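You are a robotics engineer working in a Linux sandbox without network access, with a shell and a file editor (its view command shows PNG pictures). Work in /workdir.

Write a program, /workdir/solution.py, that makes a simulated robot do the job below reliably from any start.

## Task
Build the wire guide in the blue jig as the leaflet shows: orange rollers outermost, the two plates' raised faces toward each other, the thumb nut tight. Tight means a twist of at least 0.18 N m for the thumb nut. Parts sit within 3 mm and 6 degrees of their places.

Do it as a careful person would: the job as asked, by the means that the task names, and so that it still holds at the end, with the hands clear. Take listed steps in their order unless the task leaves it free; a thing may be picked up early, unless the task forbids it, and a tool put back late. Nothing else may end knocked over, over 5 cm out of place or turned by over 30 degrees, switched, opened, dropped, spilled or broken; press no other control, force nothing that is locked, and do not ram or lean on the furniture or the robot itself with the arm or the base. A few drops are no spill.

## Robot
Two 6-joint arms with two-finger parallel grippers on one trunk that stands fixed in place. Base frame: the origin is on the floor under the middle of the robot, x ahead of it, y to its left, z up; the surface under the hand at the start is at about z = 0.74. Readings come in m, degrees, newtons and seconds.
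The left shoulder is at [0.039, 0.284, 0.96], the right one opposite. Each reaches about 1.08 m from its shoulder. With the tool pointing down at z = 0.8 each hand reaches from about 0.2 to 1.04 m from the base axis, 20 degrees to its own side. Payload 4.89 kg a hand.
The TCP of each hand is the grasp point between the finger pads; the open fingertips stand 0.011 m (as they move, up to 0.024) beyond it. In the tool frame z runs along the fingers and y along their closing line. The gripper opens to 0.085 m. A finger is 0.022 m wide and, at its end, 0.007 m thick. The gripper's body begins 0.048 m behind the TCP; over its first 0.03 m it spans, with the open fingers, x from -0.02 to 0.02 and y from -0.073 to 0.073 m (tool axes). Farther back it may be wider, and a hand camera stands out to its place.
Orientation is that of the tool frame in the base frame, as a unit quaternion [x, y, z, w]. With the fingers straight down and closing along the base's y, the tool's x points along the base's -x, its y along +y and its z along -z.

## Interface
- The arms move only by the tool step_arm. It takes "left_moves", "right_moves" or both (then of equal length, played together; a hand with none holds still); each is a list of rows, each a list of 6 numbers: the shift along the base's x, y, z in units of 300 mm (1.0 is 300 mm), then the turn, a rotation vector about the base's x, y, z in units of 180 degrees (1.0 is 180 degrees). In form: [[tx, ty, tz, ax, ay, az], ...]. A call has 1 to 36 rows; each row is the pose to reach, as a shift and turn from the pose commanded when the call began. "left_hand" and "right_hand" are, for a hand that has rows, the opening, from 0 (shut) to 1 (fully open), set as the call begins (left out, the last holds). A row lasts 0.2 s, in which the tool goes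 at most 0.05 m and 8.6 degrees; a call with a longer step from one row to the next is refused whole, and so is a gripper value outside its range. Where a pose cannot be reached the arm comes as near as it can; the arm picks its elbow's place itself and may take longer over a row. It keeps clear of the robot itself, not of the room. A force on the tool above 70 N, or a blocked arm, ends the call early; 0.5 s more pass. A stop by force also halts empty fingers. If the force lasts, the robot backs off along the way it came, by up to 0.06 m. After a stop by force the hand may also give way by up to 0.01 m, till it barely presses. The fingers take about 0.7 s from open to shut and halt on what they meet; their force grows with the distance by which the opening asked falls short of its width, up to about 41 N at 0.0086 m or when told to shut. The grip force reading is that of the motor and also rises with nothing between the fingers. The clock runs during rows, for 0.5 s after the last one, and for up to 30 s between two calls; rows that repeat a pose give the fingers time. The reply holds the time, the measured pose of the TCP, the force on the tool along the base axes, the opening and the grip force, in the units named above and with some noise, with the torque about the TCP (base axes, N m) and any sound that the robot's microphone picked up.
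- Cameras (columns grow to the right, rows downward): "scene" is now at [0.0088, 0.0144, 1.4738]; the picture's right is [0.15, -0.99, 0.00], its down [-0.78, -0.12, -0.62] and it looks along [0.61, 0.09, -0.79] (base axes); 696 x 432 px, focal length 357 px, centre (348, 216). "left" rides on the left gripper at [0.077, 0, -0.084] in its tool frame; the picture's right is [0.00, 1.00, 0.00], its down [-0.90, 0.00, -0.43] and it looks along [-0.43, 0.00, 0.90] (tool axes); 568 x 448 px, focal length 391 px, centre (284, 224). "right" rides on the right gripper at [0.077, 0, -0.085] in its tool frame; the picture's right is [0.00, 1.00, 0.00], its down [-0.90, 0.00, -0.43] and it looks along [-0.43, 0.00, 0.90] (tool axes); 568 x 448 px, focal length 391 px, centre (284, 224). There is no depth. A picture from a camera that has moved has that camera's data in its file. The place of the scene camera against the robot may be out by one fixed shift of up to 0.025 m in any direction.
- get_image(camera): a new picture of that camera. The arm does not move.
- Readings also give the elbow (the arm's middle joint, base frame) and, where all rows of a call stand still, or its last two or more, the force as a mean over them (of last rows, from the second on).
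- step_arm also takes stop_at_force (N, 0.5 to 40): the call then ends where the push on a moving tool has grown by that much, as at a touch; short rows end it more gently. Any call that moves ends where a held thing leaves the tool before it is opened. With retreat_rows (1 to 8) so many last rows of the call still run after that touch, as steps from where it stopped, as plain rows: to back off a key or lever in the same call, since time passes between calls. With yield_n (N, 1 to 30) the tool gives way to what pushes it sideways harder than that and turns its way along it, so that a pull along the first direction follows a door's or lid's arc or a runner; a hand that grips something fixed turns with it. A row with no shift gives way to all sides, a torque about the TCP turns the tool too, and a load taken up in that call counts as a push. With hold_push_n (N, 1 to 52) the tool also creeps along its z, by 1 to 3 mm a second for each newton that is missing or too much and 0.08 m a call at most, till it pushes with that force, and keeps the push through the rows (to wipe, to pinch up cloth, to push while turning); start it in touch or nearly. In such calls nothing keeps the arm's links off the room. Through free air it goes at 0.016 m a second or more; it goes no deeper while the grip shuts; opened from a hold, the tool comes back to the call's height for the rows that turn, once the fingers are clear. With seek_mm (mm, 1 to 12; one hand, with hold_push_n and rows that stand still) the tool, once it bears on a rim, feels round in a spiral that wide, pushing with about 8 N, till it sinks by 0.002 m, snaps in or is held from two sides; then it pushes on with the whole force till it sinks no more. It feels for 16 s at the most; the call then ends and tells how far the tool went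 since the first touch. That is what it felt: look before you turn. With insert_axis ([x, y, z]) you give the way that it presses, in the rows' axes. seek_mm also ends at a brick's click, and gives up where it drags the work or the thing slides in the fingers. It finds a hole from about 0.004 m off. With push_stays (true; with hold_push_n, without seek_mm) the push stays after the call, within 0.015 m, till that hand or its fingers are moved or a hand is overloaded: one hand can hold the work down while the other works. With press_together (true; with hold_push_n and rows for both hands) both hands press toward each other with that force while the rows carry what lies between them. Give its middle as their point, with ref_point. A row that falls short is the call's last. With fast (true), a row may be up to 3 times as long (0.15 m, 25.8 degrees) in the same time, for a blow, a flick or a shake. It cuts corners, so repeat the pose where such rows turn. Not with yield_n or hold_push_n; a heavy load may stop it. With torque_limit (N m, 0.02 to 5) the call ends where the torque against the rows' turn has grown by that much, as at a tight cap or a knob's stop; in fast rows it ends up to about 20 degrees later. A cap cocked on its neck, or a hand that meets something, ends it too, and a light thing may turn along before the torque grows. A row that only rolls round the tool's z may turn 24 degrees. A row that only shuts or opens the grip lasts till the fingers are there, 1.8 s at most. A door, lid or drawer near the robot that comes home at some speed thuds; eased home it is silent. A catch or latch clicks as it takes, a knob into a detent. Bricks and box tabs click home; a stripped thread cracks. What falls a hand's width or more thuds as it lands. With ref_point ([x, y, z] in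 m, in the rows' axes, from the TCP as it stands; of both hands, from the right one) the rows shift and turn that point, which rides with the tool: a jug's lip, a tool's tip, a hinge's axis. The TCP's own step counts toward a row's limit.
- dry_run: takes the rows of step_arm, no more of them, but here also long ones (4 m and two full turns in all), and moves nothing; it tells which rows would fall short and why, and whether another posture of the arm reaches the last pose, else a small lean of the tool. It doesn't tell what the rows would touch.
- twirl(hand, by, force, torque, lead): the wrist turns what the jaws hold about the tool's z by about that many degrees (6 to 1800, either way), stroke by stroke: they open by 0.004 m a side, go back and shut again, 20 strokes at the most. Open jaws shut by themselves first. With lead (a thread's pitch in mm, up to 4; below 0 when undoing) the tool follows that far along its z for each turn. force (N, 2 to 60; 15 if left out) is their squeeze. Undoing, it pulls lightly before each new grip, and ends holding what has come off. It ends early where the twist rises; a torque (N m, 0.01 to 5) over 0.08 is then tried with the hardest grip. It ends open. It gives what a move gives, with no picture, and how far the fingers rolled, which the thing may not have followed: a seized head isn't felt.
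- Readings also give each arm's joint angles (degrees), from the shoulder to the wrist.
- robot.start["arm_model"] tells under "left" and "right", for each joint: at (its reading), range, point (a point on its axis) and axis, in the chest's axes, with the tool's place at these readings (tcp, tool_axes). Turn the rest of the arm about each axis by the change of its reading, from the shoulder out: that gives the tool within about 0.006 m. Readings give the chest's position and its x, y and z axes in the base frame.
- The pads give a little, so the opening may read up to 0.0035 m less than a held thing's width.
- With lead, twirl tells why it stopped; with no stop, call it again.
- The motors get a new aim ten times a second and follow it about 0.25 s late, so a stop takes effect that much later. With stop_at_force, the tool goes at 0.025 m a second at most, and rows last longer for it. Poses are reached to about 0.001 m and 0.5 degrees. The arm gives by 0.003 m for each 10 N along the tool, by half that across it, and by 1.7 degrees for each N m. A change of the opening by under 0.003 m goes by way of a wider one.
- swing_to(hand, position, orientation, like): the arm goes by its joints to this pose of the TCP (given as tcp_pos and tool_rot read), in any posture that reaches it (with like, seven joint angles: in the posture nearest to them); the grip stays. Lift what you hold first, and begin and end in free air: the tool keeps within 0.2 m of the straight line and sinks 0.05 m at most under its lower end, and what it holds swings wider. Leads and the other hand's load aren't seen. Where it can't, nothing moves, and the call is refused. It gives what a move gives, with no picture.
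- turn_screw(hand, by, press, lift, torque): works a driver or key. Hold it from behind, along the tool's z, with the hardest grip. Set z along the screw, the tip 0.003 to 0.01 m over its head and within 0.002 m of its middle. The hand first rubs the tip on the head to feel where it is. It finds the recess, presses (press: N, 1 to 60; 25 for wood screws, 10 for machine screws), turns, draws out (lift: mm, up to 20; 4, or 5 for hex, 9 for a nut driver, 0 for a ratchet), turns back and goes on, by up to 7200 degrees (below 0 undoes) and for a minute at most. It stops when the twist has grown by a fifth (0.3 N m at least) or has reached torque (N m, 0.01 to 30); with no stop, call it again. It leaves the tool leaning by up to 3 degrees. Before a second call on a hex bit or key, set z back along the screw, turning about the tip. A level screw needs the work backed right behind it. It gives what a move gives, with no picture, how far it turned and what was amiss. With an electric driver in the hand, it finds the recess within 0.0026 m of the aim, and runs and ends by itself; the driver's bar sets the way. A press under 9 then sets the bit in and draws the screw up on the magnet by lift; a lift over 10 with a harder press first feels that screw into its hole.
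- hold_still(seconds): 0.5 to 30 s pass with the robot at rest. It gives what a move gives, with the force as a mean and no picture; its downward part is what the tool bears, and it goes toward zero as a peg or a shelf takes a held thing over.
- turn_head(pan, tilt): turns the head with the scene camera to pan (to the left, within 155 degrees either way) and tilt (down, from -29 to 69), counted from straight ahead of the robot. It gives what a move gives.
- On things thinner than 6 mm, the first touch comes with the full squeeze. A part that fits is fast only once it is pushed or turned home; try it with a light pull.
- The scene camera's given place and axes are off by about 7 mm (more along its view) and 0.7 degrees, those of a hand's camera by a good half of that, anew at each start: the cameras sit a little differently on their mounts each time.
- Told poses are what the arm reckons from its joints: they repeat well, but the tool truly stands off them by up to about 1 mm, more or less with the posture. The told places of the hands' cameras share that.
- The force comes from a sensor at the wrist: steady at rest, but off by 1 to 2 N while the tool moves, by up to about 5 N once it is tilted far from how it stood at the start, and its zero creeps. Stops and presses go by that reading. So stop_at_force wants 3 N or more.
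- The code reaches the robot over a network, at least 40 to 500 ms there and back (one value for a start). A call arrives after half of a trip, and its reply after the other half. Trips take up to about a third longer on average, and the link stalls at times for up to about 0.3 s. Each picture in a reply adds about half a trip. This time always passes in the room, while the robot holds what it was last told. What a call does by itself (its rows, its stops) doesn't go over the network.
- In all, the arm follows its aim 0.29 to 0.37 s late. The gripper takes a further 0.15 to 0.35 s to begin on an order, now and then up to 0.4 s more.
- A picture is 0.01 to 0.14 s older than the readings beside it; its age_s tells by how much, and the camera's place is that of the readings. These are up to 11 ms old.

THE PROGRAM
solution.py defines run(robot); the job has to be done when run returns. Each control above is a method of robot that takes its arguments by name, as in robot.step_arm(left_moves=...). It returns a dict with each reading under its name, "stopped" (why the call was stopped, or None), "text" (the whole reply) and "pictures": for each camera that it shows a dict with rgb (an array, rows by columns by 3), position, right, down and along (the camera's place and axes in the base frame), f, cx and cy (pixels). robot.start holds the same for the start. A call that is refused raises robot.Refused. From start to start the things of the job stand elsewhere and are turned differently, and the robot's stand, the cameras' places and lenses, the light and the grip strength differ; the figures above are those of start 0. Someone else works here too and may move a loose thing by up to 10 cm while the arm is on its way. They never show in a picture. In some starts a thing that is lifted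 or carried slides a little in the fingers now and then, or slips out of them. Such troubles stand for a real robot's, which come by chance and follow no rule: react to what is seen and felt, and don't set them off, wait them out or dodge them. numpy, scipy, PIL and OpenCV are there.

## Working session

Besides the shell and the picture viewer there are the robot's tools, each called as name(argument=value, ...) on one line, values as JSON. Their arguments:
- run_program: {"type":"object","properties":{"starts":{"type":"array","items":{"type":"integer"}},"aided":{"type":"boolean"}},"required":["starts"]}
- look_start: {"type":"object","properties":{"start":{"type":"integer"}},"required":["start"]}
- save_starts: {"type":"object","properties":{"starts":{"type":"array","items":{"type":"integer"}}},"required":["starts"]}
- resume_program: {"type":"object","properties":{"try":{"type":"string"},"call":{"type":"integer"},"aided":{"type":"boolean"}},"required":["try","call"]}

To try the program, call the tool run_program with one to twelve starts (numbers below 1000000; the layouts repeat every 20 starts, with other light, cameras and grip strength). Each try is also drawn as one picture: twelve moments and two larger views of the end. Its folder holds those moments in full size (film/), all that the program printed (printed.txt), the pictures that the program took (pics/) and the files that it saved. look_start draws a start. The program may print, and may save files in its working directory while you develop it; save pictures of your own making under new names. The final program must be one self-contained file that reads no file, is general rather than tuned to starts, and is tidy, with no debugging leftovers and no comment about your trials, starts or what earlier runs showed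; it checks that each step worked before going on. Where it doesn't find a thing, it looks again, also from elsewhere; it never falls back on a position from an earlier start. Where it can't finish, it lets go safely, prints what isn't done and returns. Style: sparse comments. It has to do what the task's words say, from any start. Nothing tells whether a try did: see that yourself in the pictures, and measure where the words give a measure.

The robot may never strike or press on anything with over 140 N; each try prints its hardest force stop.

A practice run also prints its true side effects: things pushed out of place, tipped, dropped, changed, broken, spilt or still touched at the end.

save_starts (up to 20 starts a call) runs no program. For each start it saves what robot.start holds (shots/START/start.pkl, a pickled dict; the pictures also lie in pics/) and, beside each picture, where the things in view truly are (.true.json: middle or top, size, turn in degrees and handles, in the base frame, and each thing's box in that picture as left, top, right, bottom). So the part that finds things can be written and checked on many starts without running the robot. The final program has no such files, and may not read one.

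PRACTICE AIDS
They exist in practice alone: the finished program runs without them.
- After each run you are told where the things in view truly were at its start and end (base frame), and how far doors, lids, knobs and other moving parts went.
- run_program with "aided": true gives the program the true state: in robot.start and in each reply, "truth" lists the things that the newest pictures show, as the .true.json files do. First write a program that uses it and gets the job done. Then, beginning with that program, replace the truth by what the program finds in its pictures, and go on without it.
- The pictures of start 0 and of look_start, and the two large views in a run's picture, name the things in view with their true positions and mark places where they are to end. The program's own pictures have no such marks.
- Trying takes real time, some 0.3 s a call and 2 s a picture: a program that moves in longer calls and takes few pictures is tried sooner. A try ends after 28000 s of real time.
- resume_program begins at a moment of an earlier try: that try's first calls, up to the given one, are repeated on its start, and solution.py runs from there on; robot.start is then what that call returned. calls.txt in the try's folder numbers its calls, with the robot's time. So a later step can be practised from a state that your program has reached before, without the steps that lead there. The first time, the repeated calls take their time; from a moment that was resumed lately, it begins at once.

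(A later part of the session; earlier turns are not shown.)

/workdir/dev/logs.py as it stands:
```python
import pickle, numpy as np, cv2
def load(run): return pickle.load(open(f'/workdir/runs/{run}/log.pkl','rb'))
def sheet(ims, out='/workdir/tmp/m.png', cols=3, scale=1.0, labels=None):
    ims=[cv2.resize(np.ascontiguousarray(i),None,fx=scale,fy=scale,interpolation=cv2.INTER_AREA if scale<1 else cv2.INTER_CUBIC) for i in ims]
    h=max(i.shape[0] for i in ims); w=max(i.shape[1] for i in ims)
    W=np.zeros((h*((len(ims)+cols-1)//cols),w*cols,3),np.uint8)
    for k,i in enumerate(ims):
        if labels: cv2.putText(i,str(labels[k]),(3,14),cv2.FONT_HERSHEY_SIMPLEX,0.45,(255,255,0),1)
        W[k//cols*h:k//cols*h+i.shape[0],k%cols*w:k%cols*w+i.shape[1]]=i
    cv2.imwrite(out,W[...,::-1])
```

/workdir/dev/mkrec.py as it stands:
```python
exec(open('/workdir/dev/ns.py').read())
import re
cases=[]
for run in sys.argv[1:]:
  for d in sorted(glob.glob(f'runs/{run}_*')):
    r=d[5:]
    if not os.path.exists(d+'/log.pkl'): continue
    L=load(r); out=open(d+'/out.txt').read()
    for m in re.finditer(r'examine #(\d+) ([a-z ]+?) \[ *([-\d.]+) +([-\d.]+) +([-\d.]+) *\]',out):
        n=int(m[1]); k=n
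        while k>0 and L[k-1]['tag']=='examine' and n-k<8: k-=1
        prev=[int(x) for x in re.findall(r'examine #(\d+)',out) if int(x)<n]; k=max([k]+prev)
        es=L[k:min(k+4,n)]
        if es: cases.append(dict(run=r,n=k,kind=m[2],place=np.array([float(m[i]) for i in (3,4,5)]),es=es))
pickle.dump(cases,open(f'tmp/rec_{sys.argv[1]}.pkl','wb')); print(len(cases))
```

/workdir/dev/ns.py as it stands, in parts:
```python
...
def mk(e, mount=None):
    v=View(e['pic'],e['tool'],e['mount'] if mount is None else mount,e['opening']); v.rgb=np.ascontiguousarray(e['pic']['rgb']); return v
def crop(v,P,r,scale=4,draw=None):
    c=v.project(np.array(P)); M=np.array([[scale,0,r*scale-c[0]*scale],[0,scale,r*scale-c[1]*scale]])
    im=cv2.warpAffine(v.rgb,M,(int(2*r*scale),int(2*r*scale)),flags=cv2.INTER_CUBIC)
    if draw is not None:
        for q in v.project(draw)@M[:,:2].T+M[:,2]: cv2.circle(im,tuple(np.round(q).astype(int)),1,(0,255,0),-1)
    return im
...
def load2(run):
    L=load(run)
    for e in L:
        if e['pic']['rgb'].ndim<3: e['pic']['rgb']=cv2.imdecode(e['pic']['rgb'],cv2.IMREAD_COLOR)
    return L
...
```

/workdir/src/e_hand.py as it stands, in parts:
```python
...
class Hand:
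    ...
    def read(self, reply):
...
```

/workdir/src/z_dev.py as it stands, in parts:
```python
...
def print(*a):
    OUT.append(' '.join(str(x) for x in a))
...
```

run_program(starts=[0,3,5,8,10,11,13,15,18,19], aided=true)

```text
start 0: the program ran to its end; ended at 689 s after 537 calls; force stops 0; side effects: none; picture: runs/016_start0/film.png
truly, at the start (base frame, m): square head bolt middle [0.741, -0.061, 0.783], turned -82.0 degrees; rail plate middle [0.48, 0.072, 0.746], turned -39.0 degrees; rail plate middle [0.68, 0.378, 0.746], turned -86.0 degrees; axle pin middle [0.746, -0.101, 0.769], turned -82.0 degrees; orange roller middle [0.631, -0.194, 0.752], turned 94.0 degrees; white roller middle [0.611, 0.244, 0.752], turned 40.0 degrees; axle pin middle [0.758, -0.18, 0.769], turned -82.0 degrees; white roller middle [0.762, 0.13, 0.752], turned -55.0 degrees; axle pin middle [0.764, -0.219, 0.769], turned -82.0 degrees; orange roller middle [0.795, 0.059, 0.752], turned 30.0 degrees; spacer middle [0.552, -0.173, 0.753], turned -125.0 degrees; thumb nut middle [0.831, -0.184, 0.748], turned -77.0 degrees; leaflet middle [0.94, 0.086, 0.873], turned -94.0 degrees; axle stand middle [0.752, -0.14, 0.75], turned -82.0 degrees
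truly, at the end (base frame, m): square head bolt middle [0.66, 0.171, 0.781], turned 0.0 degrees; rail plate middle [0.66, 0.13, 0.762], turned -90.0 degrees; rail plate middle [0.68, 0.378, 0.746], turned -86.0 degrees; axle pin middle [0.66, 0.075, 0.781], turned -126.0 degrees; orange roller middle [0.631, -0.194, 0.752], turned 94.0 degrees; axle pin middle [0.66, 0.096, 0.781], turned -127.0 degrees; white roller middle [0.611, 0.244, 0.752], turned 40.0 degrees; axle pin middle [0.66, 0.118, 0.781], turned -127.0 degrees; white roller middle [0.762, 0.13, 0.752], turned -55.0 degrees; axle pin middle [0.687, 0.045, 0.785], turned -151.0 degrees; orange roller middle [0.795, 0.059, 0.752], turned 30.0 degrees; spacer middle [0.552, -0.173, 0.753], turned -125.0 degrees; thumb nut middle [0.831, -0.184, 0.748], turned -77.0 degrees
Stopped: one axle pin is missing. Not done: pin 1, roller 4, roller 3, roller 2, roller 1, spacer, upper plate, thumb nut, tightening.

start 3: the program ran to its end; ended at 523 s after 309 calls; force stops 0; side effects: none; picture: runs/016_start3/film.png
truly, at the start (base frame, m): square head bolt middle [0.696, 0.086, 0.783], turned -85.0 degrees; rail plate middle [0.455, 0.172, 0.746], turned 169.0 degrees; rail plate middle [0.536, 0.449, 0.746], turned -83.0 degrees; axle pin middle [0.699, 0.046, 0.769], turned -85.0 degrees; orange roller middle [0.501, -0.057, 0.752], turned -175.0 degrees; axle pin middle [0.702, 0.006, 0.769], turned -85.0 degrees; white roller middle [0.809, -0.13, 0.752], turned 68.0 degrees; axle pin middle [0.706, -0.034, 0.769], turned -85.0 degrees; white roller middle [0.482, -0.007, 0.752], turned 41.0 degrees; axle pin middle [0.709, -0.074, 0.769], turned -85.0 degrees; orange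 roller middle [0.585, 0.052, 0.752], turned 5.0 degrees; spacer middle [0.586, -0.116, 0.753], turned 110.0 degrees; thumb nut middle [0.693, 0.156, 0.748], turned -17.0 degrees; axle stand middle [0.702, 0.006, 0.75], turned -85.0 degrees; leaflet middle [0.859, 0.127, 0.873], turned -88.0 degrees
truly, at the end (base frame, m): square head bolt middle [0.61, 0.27, 0.781], turned 0.0 degrees; rail plate middle [0.61, 0.23, 0.762], turned -90.0 degrees; rail plate middle [0.536, 0.449, 0.746], turned -83.0 degrees; axle pin middle [0.61, 0.175, 0.781], turned -132.0 degrees; orange roller middle [0.495, -0.06, 0.752], turned 180.0 degrees; axle pin middle [0.61, 0.196, 0.781], turned -132.0 degrees; white roller middle [0.809, -0.13, 0.752], turned 68.0 degrees; axle pin middle [0.61, 0.218, 0.781], turned 71.0 degrees; white roller middle [0.482, -0.007, 0.752], turned 41.0 degrees; axle pin middle [0.61, 0.238, 0.781], turned -5.0 degrees; orange roller middle [0.585, 0.052, 0.752], turned 5.0 degrees; spacer middle [0.586, -0.116, 0.753], turned 110.0 degrees; thumb nut middle [0.693, 0.156, 0.748], turned -17.0 degrees
Stopped: enough. Not done: roller 4, roller 3, roller 2, roller 1, spacer, upper plate, thumb nut, tightening.

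start 5: the program ran to its end; ended at 659 s after 464 calls; force stops 0; side effects: none; picture: runs/016_start5/film.png
truly, at the start (base frame, m): square head bolt middle [0.637, -0.115, 0.783], turned -101.0 degrees; rail plate middle [0.451, 0.286, 0.746], turned -84.0 degrees; rail plate middle [0.687, 0.282, 0.746], turned -110.0 degrees; axle pin middle [0.63, -0.155, 0.769], turned -101.0 degrees; orange roller middle [0.686, -0.096, 0.752], turned -38.0 degrees; axle pin middle [0.623, -0.194, 0.769], turned -101.0 degrees; white roller middle [0.528, 0.195, 0.752], turned -6.0 degrees; axle pin middle [0.615, -0.233, 0.769], turned -101.0 degrees; white roller middle [0.833, -0.113, 0.752], turned -106.0 degrees; axle pin middle [0.608, -0.272, 0.769], turned -101.0 degrees; orange roller middle [0.381, -0.109, 0.752], turned 52.0 degrees; spacer middle [0.538, -0.132, 0.753], turned 165.0 degrees; thumb nut middle [0.73, 0.169, 0.748], turned 177.0 degrees; leaflet middle [0.892, 0.155, 0.873], turned -94.0 degrees; axle stand middle [0.623, -0.194, 0.75], turned -101.0 degrees
truly, at the end (base frame, m): square head bolt middle [0.668, 0.028, 0.755], turned -17.0 degrees; rail plate middle [0.451, 0.286, 0.746], turned -84.0 degrees; rail plate middle [0.687, 0.282, 0.746], turned -110.0 degrees; orange roller middle [0.686, -0.096, 0.752], turned -38.0 degrees; axle pin middle [0.623, -0.194, 0.769], turned -101.0 degrees; white roller middle [0.528, 0.195, 0.752], turned -6.0 degrees; white roller middle [0.833, -0.113, 0.752], turned -106.0 degrees; orange roller middle [0.381, -0.109, 0.752], turned 52.0 degrees; spacer middle [0.538, -0.132, 0.753], turned 165.0 degrees; thumb nut middle [0.73, 0.169, 0.748], turned 177.0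 degrees
Stopped: one bolt is missing. Not done: bolt, lower plate, pin 4, pin 3, pin 2, pin 1, roller 4, roller 3, roller 2, roller 1, spacer, upper plate, thumb nut, tightening.

start 8: the program ran to its end; ended at 918 s after 696 calls; force stops 0; side effects: none; picture: runs/016_start8/film.png
truly, at the start (base frame, m): square head bolt middle [0.776, 0.081, 0.783], turned -90.0 degrees; rail plate middle [0.558, 0.231, 0.746], turned 159.0 degrees; rail plate middle [0.667, 0.459, 0.746], turned -75.0 degrees; axle pin middle [0.776, 0.041, 0.769], turned -90.0 degrees; orange roller middle [0.727, 0.076, 0.752], turned -74.0 degrees; axle pin middle [0.776, 0.001, 0.769], turned -90.0 degrees; white roller middle [0.764, -0.162, 0.752], turned -144.0 degrees; white roller middle [0.85, 0.048, 0.752], turned 172.0 degrees; axle pin middle [0.776, -0.079, 0.769], turned -90.0 degrees; orange roller middle [0.718, 0.009, 0.752], turned 108.0 degrees; spacer middle [0.863, -0.065, 0.753], turned 164.0 degrees; thumb nut middle [0.797, 0.265, 0.748], turned -163.0 degrees; axle stand middle [0.776, 0.001, 0.75], turned -90.0 degrees; leaflet middle [0.956, 0.308, 0.873], turned -92.0 degrees
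truly, at the end (base frame, m): square head bolt middle [0.754, 0.249, 0.762], turned -99.0 degrees; rail plate middle [0.558, 0.231, 0.746], turned 159.0 degrees; rail plate middle [0.667, 0.459, 0.746], turned -75.0 degrees; orange roller middle [0.727, 0.076, 0.752], turned -74.0 degrees; white roller middle [0.764, -0.162, 0.752], turned -144.0 degrees; white roller middle [0.85, 0.048, 0.752], turned 172.0 degrees; orange roller middle [0.718, 0.009, 0.752], turned 108.0 degrees; spacer middle [0.863, -0.065, 0.753], turned 164.0 degrees; thumb nut middle [0.797, 0.265, 0.748], turned -163.0 degrees
Stopped: one bolt is missing. Not done: bolt, lower plate, pin 4, pin 3, pin 2, pin 1, roller 4, roller 3, roller 2, roller 1, spacer, upper plate, thumb nut, tightening.

start 10: the program ran to its end; ended at 675 s after 500 calls; force stops 0; side effects: none; picture: runs/016_start10/film.png
truly, at the start (base frame, m): square head bolt middle [0.766, -0.019, 0.783], turned -89.0 degrees; rail plate middle [0.552, 0.415, 0.746], turned 147.0 degrees; rail plate middle [0.78, 0.393, 0.746], turned -116.0 degrees; axle pin middle [0.766, -0.059, 0.769], turned -89.0 degrees; orange roller middle [0.795, 0.151, 0.752], turned 103.0 degrees; axle pin middle [0.767, -0.099, 0.769], turned -89.0 degrees; white roller middle [0.622, -0.086, 0.752], turned -159.0 degrees; axle pin middle [0.767, -0.139, 0.769], turned -89.0 degrees; white roller middle [0.813, -0.035, 0.752], turned 127.0 degrees; axle pin middle [0.767, -0.179, 0.769], turned -89.0 degrees; orange roller middle [0.811, -0.206, 0.752], turned 95.0 degrees; spacer middle [0.776, 0.087, 0.753], turned 132.0 degrees; thumb nut middle [0.561, 0.192, 0.748], turned 106.0 degrees; axle stand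 middle [0.767, -0.099, 0.75], turned -89.0 degrees
truly, at the end (base frame, m): square head bolt middle [0.701, 0.136, 0.762], turned -144.0 degrees; rail plate middle [0.552, 0.415, 0.746], turned 147.0 degrees; rail plate middle [0.78, 0.393, 0.746], turned -116.0 degrees; axle pin middle [0.766, -0.059, 0.769], turned -89.0 degrees; orange roller middle [0.795, 0.151, 0.752], turned 103.0 degrees; white roller middle [0.622, -0.086, 0.752], turned -159.0 degrees; white roller middle [0.813, -0.035, 0.752], turned 127.0 degrees; orange roller middle [0.811, -0.206, 0.752], turned 95.0 degrees; spacer middle [0.776, 0.087, 0.753], turned 132.0 degrees; thumb nut middle [0.561, 0.192, 0.748], turned 106.0 degrees
Stopped: one bolt is missing. Not done: bolt, lower plate, pin 4, pin 3, pin 2, pin 1, roller 4, roller 3, roller 2, roller 1, spacer, upper plate, thumb nut, tightening.

start 11: the program ran to its end; ended at 598 s after 339 calls; force stops 0; side effects: none; picture: runs/016_start11/film.png
truly, at the start (base frame, m): square head bolt middle [0.615, 0.029, 0.783], turned -77.0 degrees; rail plate middle [0.52, 0.35, 0.746], turned -128.0 degrees; rail plate middle [0.667, 0.371, 0.746], turned -64.0 degrees; axle pin middle [0.624, -0.01, 0.769], turned -77.0 degrees; orange roller middle [0.675, 0.175, 0.752], turned -61.0 degrees; white roller middle [0.517, 0.083, 0.752], turned -155.0 degrees; white roller middle [0.502, -0.055, 0.752], turned -110.0 degrees; axle pin middle [0.65, -0.127, 0.769], turned -77.0 degrees; orange roller middle [0.688, -0.196, 0.752], turned 103.0 degrees; spacer middle [0.722, -0.076, 0.753], turned -99.0 degrees; thumb nut middle [0.641, -0.245, 0.748], turned -133.0 degrees; axle stand middle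 [0.633, -0.049, 0.75], turned -77.0 degrees; leaflet middle [0.877, 0.168, 0.873], turned -95.0 degrees
truly, at the end (base frame, m): square head bolt middle [0.61, 0.22, 0.781], turned 0.0 degrees; rail plate middle [0.609, 0.18, 0.762], turned -90.0 degrees; rail plate middle [0.667, 0.371, 0.746], turned -64.0 degrees; axle pin middle [0.61, 0.125, 0.781], turned -130.0 degrees; orange roller middle [0.677, 0.175, 0.752], turned -61.0 degrees; axle pin middle [0.609, 0.146, 0.781], turned -70.0 degrees; white roller middle [0.517, 0.083, 0.752], turned -155.0 degrees; axle pin middle [0.609, 0.168, 0.781], turned 11.0 degrees; white roller middle [0.502, -0.055, 0.752], turned -110.0 degrees; axle pin middle [0.667, 0.198, 0.744], turned -5.0 degrees; orange roller middle [0.688, -0.196, 0.752], turned 103.0 degrees; spacer middle [0.722, -0.076, 0.753], turned -99.0 degrees; thumb nut middle [0.641, -0.245, 0.748], turned -133.0 degrees
Stopped: neither hand can get at the axle pin. Not done: pin 1, roller 4, roller 3, roller 2, roller 1, spacer, upper plate, thumb nut, tightening.

start 13: the program ran to its end; ended at 803 s after 590 calls; force stops 0; side effects: none; picture: runs/016_start13/film.png
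truly, at the start (base frame, m): square head bolt middle [0.61, 0.079, 0.783], turned -93.0 degrees; rail plate middle [0.429, 0.448, 0.746], turned -47.0 degrees; rail plate middle [0.571, 0.481, 0.746], turned -68.0 degrees; axle pin middle [0.608, 0.039, 0.769], turned -93.0 degrees; orange roller middle [0.714, 0.278, 0.752], turned 53.0 degrees; axle pin middle [0.606, -0.001, 0.769], turned -93.0 degrees; white roller middle [0.376, 0.215, 0.752], turned 75.0 degrees; axle pin middle [0.604, -0.04, 0.769], turned -93.0 degrees; white roller middle [0.693, 0.159, 0.752], turned -5.0 degrees; axle pin middle [0.602, -0.08, 0.769], turned -93.0 degrees; orange roller middle [0.682, -0.071, 0.752], turned 126.0 degrees; spacer middle [0.482, 0.263, 0.753], turned -25.0 degrees; thumb nut middle [0.515, -0.035, 0.748], turned -48.0 degrees; leaflet middle [0.871, 0.275, 0.873], turned -94.0 degrees; axle stand middle [0.606, -0.001, 0.75], turned -93.0 degrees
truly, at the end (base frame, m): rail plate middle [0.61, 0.23, 0.762], turned -90.0 degrees; rail plate middle [0.571, 0.481, 0.746], turned -68.0 degrees; axle pin middle [0.61, 0.175, 0.781], turned -36.0 degrees; orange roller middle [0.714, 0.278, 0.752], turned 53.0 degrees; axle pin middle [0.612, 0.085, 0.764], turned -7.0 degrees; white roller middle [0.376, 0.215, 0.752], turned 75.0 degrees; axle pin middle [0.604, -0.04, 0.769], turned -93.0 degrees; white roller middle [0.693, 0.159, 0.752], turned -5.0 degrees; orange roller middle [0.682, -0.071, 0.752], turned 126.0 degrees; spacer middle [0.482, 0.263, 0.753], turned -25.0 degrees; thumb nut middle [0.515, -0.035, 0.748], turned -48.0 degrees
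Stopped: one axle pin is missing. Not done: pin 3, pin 2, pin 1, roller 4, roller 3, roller 2, roller 1, spacer, upper plate, thumb nut, tightening.

start 15: the program ran to its end; ended at 910 s after 473 calls; force stops 0; side effects: none; picture: runs/016_start15/film.png
truly, at the start (base frame, m): square head bolt middle [0.831, -0.07, 0.783], turned -107.0 degrees; rail plate middle [0.547, 0.235, 0.746], turned -90.0 degrees; rail plate middle [0.627, 0.357, 0.746], turned -105.0 degrees; axle pin middle [0.819, -0.108, 0.769], turned -107.0 degrees; orange roller middle [0.848, 0.171, 0.752], turned -38.0 degrees; axle pin middle [0.808, -0.146, 0.769], turned -107.0 degrees; white roller middle [0.623, -0.278, 0.752], turned -104.0 degrees; axle pin middle [0.796, -0.185, 0.769], turned -107.0 degrees; white roller middle [0.741, -0.002, 0.752], turned 108.0 degrees; axle pin middle [0.784, -0.223, 0.769], turned -107.0 degrees; orange roller middle [0.608, -0.099, 0.752], turned 13.0 degrees; spacer middle [0.658, -0.057, 0.753], turned -49.0 degrees; thumb nut middle [0.781, 0.092, 0.748], turned 167.0 degrees; axle stand middle [0.808, -0.146, 0.75], turned -107.0 degrees; leaflet middle [0.991, 0.055, 0.873], turned -89.0 degrees
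truly, at the end (base frame, m): square head bolt middle [0.709, 0.211, 0.762], turned 172.0 degrees; rail plate middle [0.511, 0.14, 0.746], turned -100.0 degrees; rail plate middle [0.627, 0.357, 0.746], turned -105.0 degrees; orange roller middle [0.848, 0.171, 0.752], turned -38.0 degrees; white roller middle [0.623, -0.278, 0.752], turned -104.0 degrees; white roller middle [0.741, -0.002, 0.752], turned 108.0 degrees; orange roller middle [0.608, -0.099, 0.752], turned 13.0 degrees; spacer middle [0.658, -0.057, 0.753], turned -49.0 degrees; thumb nut middle [0.781, 0.092, 0.748], turned 167.0 degrees
  set down left at [0.511 0.146 0.82 ] yaw -100 lean 14

start 18: the program ran to its end; ended at 689 s after 522 calls; force stops 0; side effects: none; picture: runs/016_start18/film.png
truly, at the start (base frame, m): square head bolt middle [0.736, -0.021, 0.783], turned -106.0 degrees; rail plate middle [0.576, 0.324, 0.746], turned -161.0 degrees; rail plate middle [0.75, 0.422, 0.746], turned -57.0 degrees; axle pin middle [0.725, -0.059, 0.769], turned -106.0 degrees; orange roller middle [0.664, 0.166, 0.752], turned -126.0 degrees; axle pin middle [0.714, -0.098, 0.769], turned -106.0 degrees; white roller middle [0.807, -0.126, 0.752], turned -81.0 degrees; axle pin middle [0.703, -0.136, 0.769], turned -106.0 degrees; white roller middle [0.816, -0.065, 0.752], turned -95.0 degrees; axle pin middle [0.692, -0.175, 0.769], turned -106.0 degrees; orange roller middle [0.702, 0.044, 0.752], turned -147.0 degrees; spacer middle [0.899, -0.238, 0.753], turned 106.0 degrees; thumb nut middle [0.839, 0.14, 0.748], turned 13.0 degrees; axle stand middle [0.714, -0.098, 0.75], turned -106.0 degrees
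truly, at the end (base frame, m): square head bolt middle [0.819, 0.187, 0.755], turned -91.0 degrees; rail plate middle [0.576, 0.324, 0.746], turned -161.0 degrees; rail plate middle [0.75, 0.422, 0.746], turned -57.0 degrees; orange roller middle [0.664, 0.166, 0.752], turned -126.0 degrees; white roller middle [0.807, -0.126, 0.752], turned -81.0 degrees; white roller middle [0.816, -0.065, 0.752], turned -95.0 degrees; axle pin middle [0.692, -0.175, 0.769], turned -106.0 degrees; orange roller middle [0.702, 0.044, 0.752], turned -147.0 degrees; spacer middle [0.899, -0.238, 0.753], turned 106.0 degrees; thumb nut middle [0.839, 0.14, 0.748], turned 13.0 degrees
Stopped: one bolt is missing. Not done: bolt, lower plate, pin 4, pin 3, pin 2, pin 1, roller 4, roller 3, roller 2, roller 1, spacer, upper plate, thumb nut, tightening.

start 19: the program ran to its end; ended at 718 s after 455 calls; force stops 0; side effects: none; picture: runs/016_start19/film.png
truly, at the start (base frame, m): square head bolt middle [0.756, -0.045, 0.783], turned -83.0 degrees; rail plate middle [0.504, 0.256, 0.746], turned 173.0 degrees; rail plate middle [0.755, 0.365, 0.746], turned -90.0 degrees; axle pin middle [0.76, -0.085, 0.769], turned -83.0 degrees; orange roller middle [0.521, -0.206, 0.752], turned 131.0 degrees; axle pin middle [0.765, -0.125, 0.769], turned -83.0 degrees; white roller middle [0.767, 0.163, 0.752], turned 168.0 degrees; axle pin middle [0.77, -0.164, 0.769], turned -83.0 degrees; white roller middle [0.592, -0.013, 0.752], turned -141.0 degrees; axle pin middle [0.775, -0.204, 0.769], turned -83.0 degrees; orange roller middle [0.512, -0.14, 0.752], turned 86.0 degrees; spacer middle [0.633, -0.091, 0.753], turned 166.0 degrees; thumb nut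 middle [0.521, 0.116, 0.748], turned -70.0 degrees; axle stand middle [0.765, -0.125, 0.75], turned -83.0 degrees; leaflet middle [0.926, 0.091, 0.873], turned -96.0 degrees
truly, at the end (base frame, m): square head bolt middle [0.752, 0.032, 0.744], turned 91.0 degrees; rail plate middle [0.504, 0.256, 0.746], turned 173.0 degrees; rail plate middle [0.755, 0.365, 0.746], turned -90.0 degrees; axle pin middle [0.76, -0.085, 0.769], turned -83.0 degrees; orange roller middle [0.521, -0.206, 0.752], turned 131.0 degrees; white roller middle [0.767, 0.163, 0.752], turned 168.0 degrees; white roller middle [0.592, -0.013, 0.752], turned -141.0 degrees; orange roller middle [0.512, -0.14, 0.752], turned 86.0 degrees; spacer middle [0.633, -0.091, 0.753], turned 166.0 degrees; thumb nut middle [0.521, 0.116, 0.748], turned -70.0 degrees
Stopped: one bolt is missing. Not done: bolt, lower plate, pin 4, pin 3, pin 2, pin 1, roller 4, roller 3, roller 2, roller 1, spacer, upper plate, thumb nut, tightening.
```

```bash
cd /workdir; for s in 0 5 8 10 11 13 15 18 19; do echo "== $s"; grep -v "^  place\|^  hold\|^  insert\|^  cal\|in_place\|survey\|rail plate" runs/016_start$s/out.txt | cut -c1-150 | awk '/DROP/{n=0} {if(n++<8)print}' | tail -16; done
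```

```text
== 0
  pick left True yaw -81 lean 0 slack 14 width 4.3
  pick left True yaw -39 lean 0 slack 14 width 30.8
  pick left True yaw -45 lean 0 slack 14 width 8.1
  pick left True yaw -45 lean 0 slack 14 width 8.1
  pick left True yaw -45 lean 10 slack 14 width 8.1
  pick left True yaw -45 lean 18 slack 14 width 8.1
  DROP pin 1 0.71 [0.689 0.037 0.822] 1
Looking again: dropped on purpose.
  examine #52 axle pin [ 0.764 -0.22   0.76 ] None
  examine #56 axle pin [0.689 0.037 0.76 ] None
Looking again: one axle pin is missing.
  examine #75 axle pin [ 0.763 -0.507  0.755] None
  examine #83 axle pin [ 0.764 -0.22   0.76 ] None
  examine #87 axle pin [0.689 0.037 0.76 ] None
== 5
  pick left True yaw -11 lean 0 slack 14 width 4.4
  DROP bolt 0.57 [0.613 0.02  0.823] 16
Looking again: dropped on purpose.
  examine #29 bolt [ 0.637 -0.115  0.76 ] None
  examine #37 bolt [0.613 0.02  0.76 ] None
Looking again: one bolt is missing.
  examine #63 bolt [ 0.637 -0.115  0.76 ] None
  examine #71 bolt [0.613 0.02  0.76 ] None
Looking again: one bolt is missing.
== 8
  pick left True yaw -89 lean 0 slack 14 width 4.6
  DROP bolt 0.91 [0.707 0.254 0.815] 15
Looking again: dropped on purpose.
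  examine #29 bolt [0.776 0.081 0.76 ] None
  examine #37 bolt [0.707 0.254 0.76 ] None
Looking again: one bolt is missing.
  examine #63 bolt [0.776 0.081 0.76 ] None
  examine #71 bolt [0.707 0.254 0.76 ] None
Looking again: one bolt is missing.
== 10
  pick left True yaw -89 lean 0 slack 14 width 4.4
  DROP bolt 0.43 [0.74  0.087 0.812] 3
Looking again: dropped on purpose.
  examine #29 bolt [0.701 0.136 0.763] None
  examine #37 bolt [ 0.766 -0.019  0.76 ] None
  examine #45 bolt [0.74  0.087 0.76 ] None
Looking again: one bolt is missing.
  examine #71 bolt [ 0.766 -0.019  0.76 ] None
  examine #79 bolt [0.74  0.087 0.76 ] None
== 11
  set down left at [ 0.54  -0.16   0.815] yaw -40 lean -0
  examine #47 axle pin [ 0.54  -0.161  0.744] axle pin [ 0.539 -0.161  0.744] tilt 90/90 err [-0.5  0.1 -0. ]
  pick left True yaw -40 lean 28 slack 14 width 7.6
  set down left at [0.638 0.008 0.831] yaw 53 lean -62
  DROP pin 2 0.92 [0.612 0.152 0.845] 9
Looking again: dropped on purpose.
  examine #65 axle pin [0.64  0.149 0.769] axle pin [0.64  0.151 0.767] tilt 102/102 err [-0.3  0.3 -0.1]
  pick left True yaw -28 lean 0 slack 8 width 8.1
  set down left at [0.484 0.168 0.816] yaw -20 lean 12
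  examine #70 axle pin [0.48  0.17  0.744] axle pin [0.48  0.17  0.744] tilt 90/90 err [ 0.2  0.7 -0.1]
  pick left True yaw -21 lean 28 slack 14 width 8.1
  set down left at [0.638 0.009 0.831] yaw 53 lean -62
  DROP pin 1 0.95 [0.611 0.178 0.832] 15
Looking again: dropped on purpose.
  examine #88 axle pin [0.665 0.196 0.745] axle pin [0.667 0.198 0.744] tilt 90/90 err [ 0.4 -0.  -0.1]
Stopped: neither hand can get at the axle pin. Not done: pin 1, roller 4, roller 3, roller 2, roller 1, spacer, upper plate, thumb nut, tightening.
== 13
  pick left True yaw -44 lean 0 slack 14 width 7.7
  DROP pin 4 0.6 [0.608 0.125 0.818] 12
Looking again: dropped on purpose.
  examine #39 axle pin [0.611 0.113 0.764] axle pin [0.61  0.113 0.764] tilt 88/92 err [0.  0.2 0.7]
  pick left True yaw -64 lean 27 slack 14 width 7.7
  set down left at [0.587 0.029 0.831] yaw -155 lean -60
  pick left True yaw -44 lean 0 slack 14 width 8.0
  pick left True yaw -45 lean 0 slack 14 width 7.7
  DROP pin 3 0.22 [0.606 0.044 0.823] 4
Looking again: dropped on purpose.
  examine #61 axle pin [ 0.606 -0.001  0.76 ] None
  examine #69 axle pin [0.606 0.044 0.76 ] None
Looking again: one axle pin is missing.
  examine #95 axle pin [ 0.606 -0.001  0.76 ] None
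  examine #103 axle pin [0.606 0.044 0.76 ] None
Looking again: one axle pin is missing.
== 15
  pick left True yaw -16 lean 10 slack 14 width 4.5
  DROP bolt 0.07 [ 0.82  -0.051  0.809] 5
Looking again: dropped on purpose.
  examine #29 bolt [ 0.831 -0.07   0.76 ] bolt [0.77  0.017 0.744] tilt 93/94 err [-1.   0.   0.4]
  pick left True yaw -59 lean 28 slack 8 width 4.5
  set down left at [ 0.567 -0.002  0.824] yaw -98 lean -65
  pick left True yaw -7 lean -0 slack 14 width 4.5
  pick left True yaw -89 lean -0 slack 14 width 31.2
    > stopped in row 8 (left hand): the held thing left the tool; the commanded pose is now the measured one []
== 18
  pick left True yaw -16 lean 0 slack 14 width 4.4
  DROP bolt 0.84 [0.746 0.183 0.812] 17
Looking again: dropped on purpose.
  examine #23 bolt [1.049 0.796 0.759] None
  examine #31 bolt [ 0.735 -0.021  0.76 ] None
  examine #39 bolt [0.746 0.183 0.76 ] None
Looking again: one bolt is missing.
  examine #61 bolt [ 0.735 -0.021  0.76 ] None
  examine #69 bolt [0.746 0.183 0.76 ] None
== 19
  pick left True yaw -83 lean 0 slack 14 width 4.3
    > stopped in row 8 (left hand): the held thing left the tool; the commanded pose is now the measured one []
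Looking again: the bolt slipped out.
  examine #29 bolt [ 0.756 -0.045  0.76 ] None
  examine #37 bolt [0.705 0.062 0.76 ] None
Looking again: one bolt is missing.
  examine #56 bolt [ 0.752 -0.496  0.759] bolt [ 0.717 -0.485  0.764] tilt 103/94 err [ -35.2 -517.    20.4]
  pick right False yaw -21 lean 0 slack 14 width 29.6
```

```bash
cd /workdir; grep -v "^  place\|^  hold\|^  cal" runs/016_start15/out.txt | cut -c1-170 | tail -n +9 | head -40;  grep -v "^  cal" runs/016_start19/out.txt | cut -c1-170 | tail -n +9 | head -30; python3 dev/mkrec.py 016 012 013; cat > dev/t11.py <<'E'
exec(open('/workdir/dev/ns.py').read())
ims=[];lab=[]
for run,ks,c in (('016_start0',(52,54),(0.687,0.045,0.785)),('016_start5',(29,31),(0.668,0.028,0.755)),('016_start8',(29,31),(0.754,0.249,0.762)),('016_start10',(21,23),(0.701,0.136,0.762)),
  ('016_start11',(84,86),(0.667,0.198,0.744)),('016_start13',(61,63),(0.612,0.085,0.764)),('016_start18',(31,33),(0.819,0.187,0.755)),('016_start19',(29,31),(0.752,0.032,0.744))):
    L=load2(run)
    for k in ks:
        v=mk(L[k]); ims+=[crop(v,c,100,1.5)]; lab+=[f'{run} {k}']
sheet(ims,cols=4,labels=lab)
E
python3 dev/t11.py
```

```text
  set down left at [ 0.567 -0.002  0.824] yaw -98 lean -65
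  pick left True yaw -7 lean -0 slack 14 width 4.5
  insert bolt: short -7.3 side [ 0.6 -0.1] t=159 real=209
  in_place #33 bolt True
  examine #37 rail plate [0.628 0.357 0.746] rail plate [0.628 0.357 0.746] tilt 180/180 err [ 0.5 -0.   0. ]
  examine #41 rail plate [0.547 0.234 0.746] rail plate [0.547 0.235 0.746] tilt 0/0 err [0.  0.1 0. ]
  pick left True yaw -89 lean -0 slack 14 width 31.2
    > stopped in row 8 (left hand): the held thing left the tool; the commanded pose is now the measured one []
Looking again: the rail plate slipped out.
  survey #49 False [-40, 0, 40, 80, 'rail plate? [0.545 0.233 0.746]', 'rail plate? [0.627 0.357 0.746]', 'orange roller', 'orange roller? [ 0.61  -0.096  0.752]', 'space
  examine #53 rail plate [0.545 0.233 0.746] rail plate [0.544 0.234 0.746] tilt 0/0 err [-0.3 -0.4  0. ]
  examine #57 rail plate [0.627 0.357 0.746] rail plate [0.628 0.357 0.746] tilt 180/180 err [0.6 0.  0. ]
  pick left True yaw -94 lean -0 slack 14 width 31.2
Looking again: the rail plate sits askew in the fingers.
  set down left at [0.51  0.14  0.821] yaw -80 lean -0
  survey #76 True [-40, 0, 40, 80, 'rail plate? [0.511 0.144 0.746]', 'rail plate? [0.629 0.356 0.746]', 'orange roller', 'orange roller? [ 0.61  -0.097  0.752]', 'spacer
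  examine #80 rail plate [0.511 0.144 0.746] rail plate [0.511 0.14  0.746] tilt 0/0 err [ 0.5 -0.5  0. ]
  examine #84 rail plate [0.629 0.356 0.746] rail plate [0.628 0.357 0.746] tilt 180/180 err [ 0.7 -0.   0. ]
  pick left True yaw -79 lean -0 slack 14 width 31.2
    > stopped in row 2 (left hand): it sank and bears again, or is held from two sides; the commanded pose is now the measured one ['the left tool went since the first to
    > stopped in row 2 (left hand): it sank and bears again, or is held from two sides; the commanded pose is now the measured one ['the left tool went since the first to
    > None ['the left tool went since the first touch: [-0.0019, 0.004, -0.0006]']
Looking again: the lower plate does not go in.
  set down left at [0.509 0.146 0.82 ] yaw -80 lean 16
  survey #107 True [-40, 0, 40, 80, 'rail plate? [0.512 0.143 0.746]', 'rail plate? [0.629 0.357 0.746]', 'orange roller', 'orange roller? [ 0.61  -0.098  0.752]', 'space
  examine #111 rail plate [0.512 0.143 0.746] rail plate [0.511 0.139 0.746] tilt 0/0 err [0.1 0.2 0. ]
  examine #115 rail plate [0.629 0.357 0.746] rail plate [0.628 0.357 0.746] tilt 180/180 err [ 0.6 -0.1  0. ]
  pick left True yaw -79 lean 0 slack 14 width 31.2
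    > stopped in row 2 (left hand): it sank and bears again, or is held from two sides; the commanded pose is now the measured one ['the left tool went since the first to
    > None ['the left tool went since the first touch: [-0.0006, -0.0012, -0.0011]']
    > stopped in row 2 (left hand): it sank and bears again, or is held from two sides; the commanded pose is now the measured one ['the left tool went since the first to
Looking again: the lower plate does not go in.
    > stopped in row 8 (left hand): the held thing left the tool; the commanded pose is now the measured one []
Looking again: the rail plate slipped out.
  survey #138 True [-40, 0, 40, 80, 'rail plate? [0.512 0.144 0.746]', 'rail plate? [0.629 0.357 0.746]', 'orange roller', 'orange roller? [ 0.61  -0.097  0.752]', 'space
  examine #142 rail plate [0.512 0.144 0.746] rail plate [0.511 0.14  0.746] tilt 0/0 err [-0.  -0.2  0. ]
  examine #146 rail plate [0.629 0.357 0.746] rail plate [0.628 0.357 0.746] tilt 180/180 err [0.5 0.1 0. ]
  pick left True yaw -82 lean -0 slack 14 width 31.2
    > None ['the left tool went since the first touch: [-0.0038, 0.0005, 0.0]']
    > None ['the left tool went since the first touch: [0.0004, -0.0005, -0.0012]']
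  examine #37 bolt [0.705 0.062 0.76 ] None
Looking again: one bolt is missing.
  survey #53 True [-40, 0, 40, 80, 'rail plate? [0.504 0.256 0.746]', 'rail plate? [0.756 0.364 0.746]', 'orange roller', 'orange roller', 'spacer', 'thumb nut', 'white r
  in_place #55 bolt False
  examine #56 bolt [ 0.752 -0.496  0.759] bolt [ 0.717 -0.485  0.764] tilt 103/94 err [ -35.2 -517.    20.4]
  place #61 False bolt [ 0.717 -0.485  0.764] tilt 103/94 err [ -35.2 -517.    20.4]
  pick right False yaw -21 lean 0 slack 14 width 29.6
    dry left 3 [ 0.67 -0.44  0.82] -45 [ 0.69 -0.37  0.98] -75 'left hand would fall short: row 2, 3 (row 2: joint 3 at its end (1 is at the shoulder); short by 0.034 m a
  examine #63 bolt [ 0.717 -0.485  0.764] None
Looking again: one bolt is missing.
  survey #79 True [-40, 0, 40, 80, 'rail plate? [0.504 0.256 0.746]', 'rail plate? [0.756 0.364 0.746]', 'orange roller', 'orange roller', 'spacer', 'thumb nut', 'white r
  in_place #81 bolt False
    dry left 3 [0.66 0.17 0.87] -60 [ 0.68 -0.39  0.98] -60 'left hand would fall short: row 2, 3 (row 2: joint 3 at its end (1 is at the shoulder); short by 0.034 m and 
  examine #82 bolt [ 0.746 -0.495  0.765] bolt [ 0.735 -0.493  0.76 ] tilt 95/94 err [ -16.9 -525.3   16. ]
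  place #83 False bolt [ 0.735 -0.493  0.76 ] tilt 95/94 err [ -16.9 -525.3   16. ]
  pick right False yaw -8 lean 0 slack 14 width 27.7
    dry left 2 [ 0.68 -0.44  0.84] -45 [ 0.67 -0.39  0.97] -60 'left hand would fall short: row 1, 2 (row 1: joint 3 at its end (1 is at the shoulder); short by 0.034 m a
  examine #84 bolt [ 0.735 -0.493  0.76 ] None
Looking again: one bolt is missing.
  survey #100 True [-40, 0, 40, 80, 'rail plate? [0.504 0.256 0.746]', 'rail plate? [0.755 0.364 0.746]', 'orange roller', 'orange roller', 'spacer', 'thumb nut', 'white 
  in_place #102 bolt False
    dry left 4 [0.66 0.17 0.87] -60 [ 0.69 -0.44  0.84] -45 'left hand would fall short: row 3, 4 (row 3: joint 3 at its end (1 is at the shoulder); short by 0.005 m and 
    dry left 2 [ 0.68 -0.42  0.86] -45 [ 0.67 -0.4   0.93] -60 'left hand would fall short: row 1 (row 1: joint 3 at its end (1 is at the shoulder); short by 0.019 m and 
  examine #105 bolt [ 0.752 -0.498  0.759] None
  examine #113 bolt [ 0.749 -0.03   0.755] None
  examine #121 bolt [ 0.756 -0.045  0.76 ] None
  examine #129 bolt [0.705 0.062 0.76 ] None
Looking again: one bolt is missing.
  survey #145 True [-40, 0, 40, 80, 'rail plate? [0.504 0.256 0.746]', 'rail plate? [0.755 0.364 0.746]', 'orange roller', 'orange roller', 'spacer', 'thumb nut', 'white 
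  in_place #147 bolt False
168
```

View /workdir/tmp/m.png

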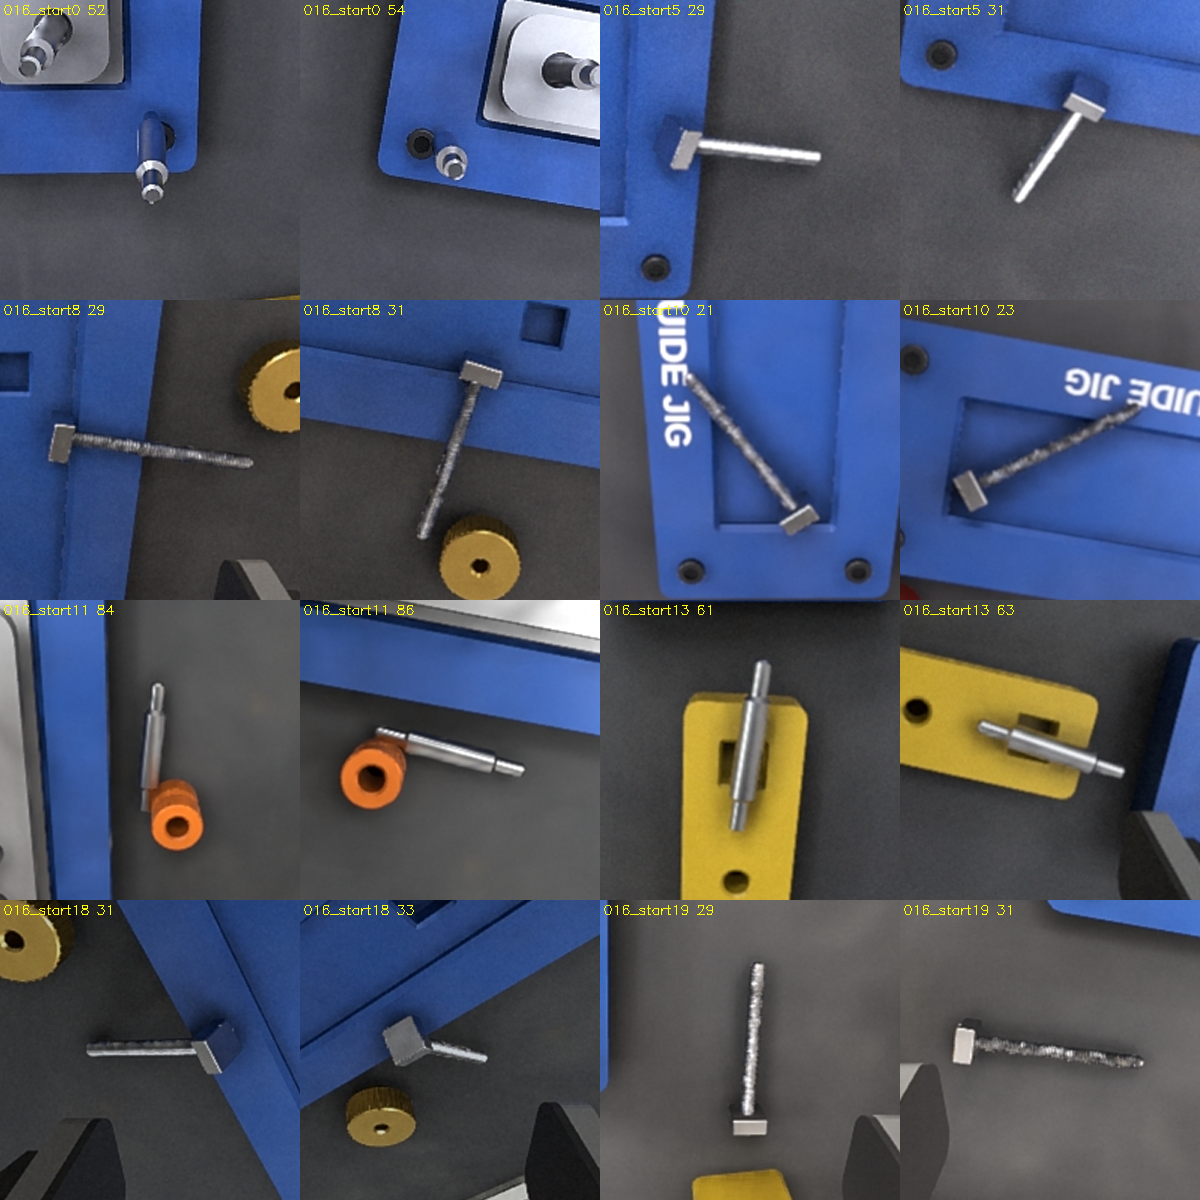

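```bash
cd /workdir; grep -n "#3[0-3]\|#4[1-3]\|#5[7-9]" runs/016_start15/out.txt | cut -c1-170; cat > dev/t12.py <<'E'
exec(open('/workdir/dev/ns.py').read())
ims=[];lab=[]
L=load2('016_start15')
for k in (29,30,31,32,41,48,57,58):
    e=L[k]; t=[t for t in e['truth'] if 'bolt' in t['name']]; print(k,e['tag'],e['opening'],[(u['centre'],u['tilt'],u.get('turn')) for u in t], [ (u['centre'],u['tilt']) for u in e['truth'] if 'plate' in u['name']])
    v=mk(e); ims+=[v.rgb]; lab+=[f'{k} {e["tag"]}']
sheet(ims,cols=4,labels=lab,scale=0.6)
E
python3 dev/t12.py
```

```text
10:  place #30 True bolt [0.77  0.017 0.744] tilt 93/94 err [-1.3  0.3  0.2]
13:  place #31 True bolt [0.57  0.019 0.771] tilt 0/0 err [ 0.  -0.1  0.4]
15:  hold #32 SLID [-7.1  0.2 33.7] bolt [0.718 0.171 0.771] tilt 0/2 err [  8.9   0.8 -15.6]
17:  in_place #33 bolt True
19:  examine #41 rail plate [0.547 0.234 0.746] rail plate [0.547 0.235 0.746] tilt 0/0 err [0.  0.1 0. ]
20:  place #42 True rail plate [0.547 0.235 0.746] tilt 0/0 err [-0.3  0.1 -0.2]
26:  examine #57 rail plate [0.627 0.357 0.746] rail plate [0.628 0.357 0.746] tilt 180/180 err [0.6 0.  0. ]
27:  place #58 True rail plate [0.544 0.234 0.746] tilt 0/0 err [-0.4 -0.4 -0. ]
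29:  hold #59 same rail plate [0.711 0.13  0.831] tilt 0/1 err [ 0.6 -0.7 -0.1]
29 pick 0.0132 [([0.771, 0.017, 0.744], 94, None)] [([0.547, 0.235, 0.746], 0), ([0.627, 0.357, 0.746], 180)]
30 pick 0.0187 [([0.57, 0.019, 0.771], 0, None)] [([0.547, 0.235, 0.746], 0), ([0.627, 0.357, 0.746], 180)]
31 check_hold 0.0045 [([0.709, 0.17, 0.787], 2, None)] [([0.547, 0.235, 0.746], 0), ([0.627, 0.357, 0.746], 180)]
32 put 0.0127 [([0.702, 0.17, 0.787], 0, None)] [([0.547, 0.235, 0.746], 0), ([0.627, 0.357, 0.746], 180)]
41 pick 0.0447 [([0.702, 0.17, 0.787], 0, None)] [([0.547, 0.235, 0.746], 0), ([0.627, 0.357, 0.746], 180)]
48 find_stand 0.0853 [([0.702, 0.17, 0.787], 0, None)] [([0.544, 0.234, 0.746], 0), ([0.627, 0.357, 0.746], 180)]
57 pick 0.0452 [([0.702, 0.17, 0.787], 0, None)] [([0.544, 0.234, 0.746], 0), ([0.627, 0.357, 0.746], 180)]
58 check_hold 0.0312 [([0.702, 0.17, 0.787], 0, None)] [([0.71, 0.131, 0.831], 1), ([0.627, 0.357, 0.746], 180)]
```

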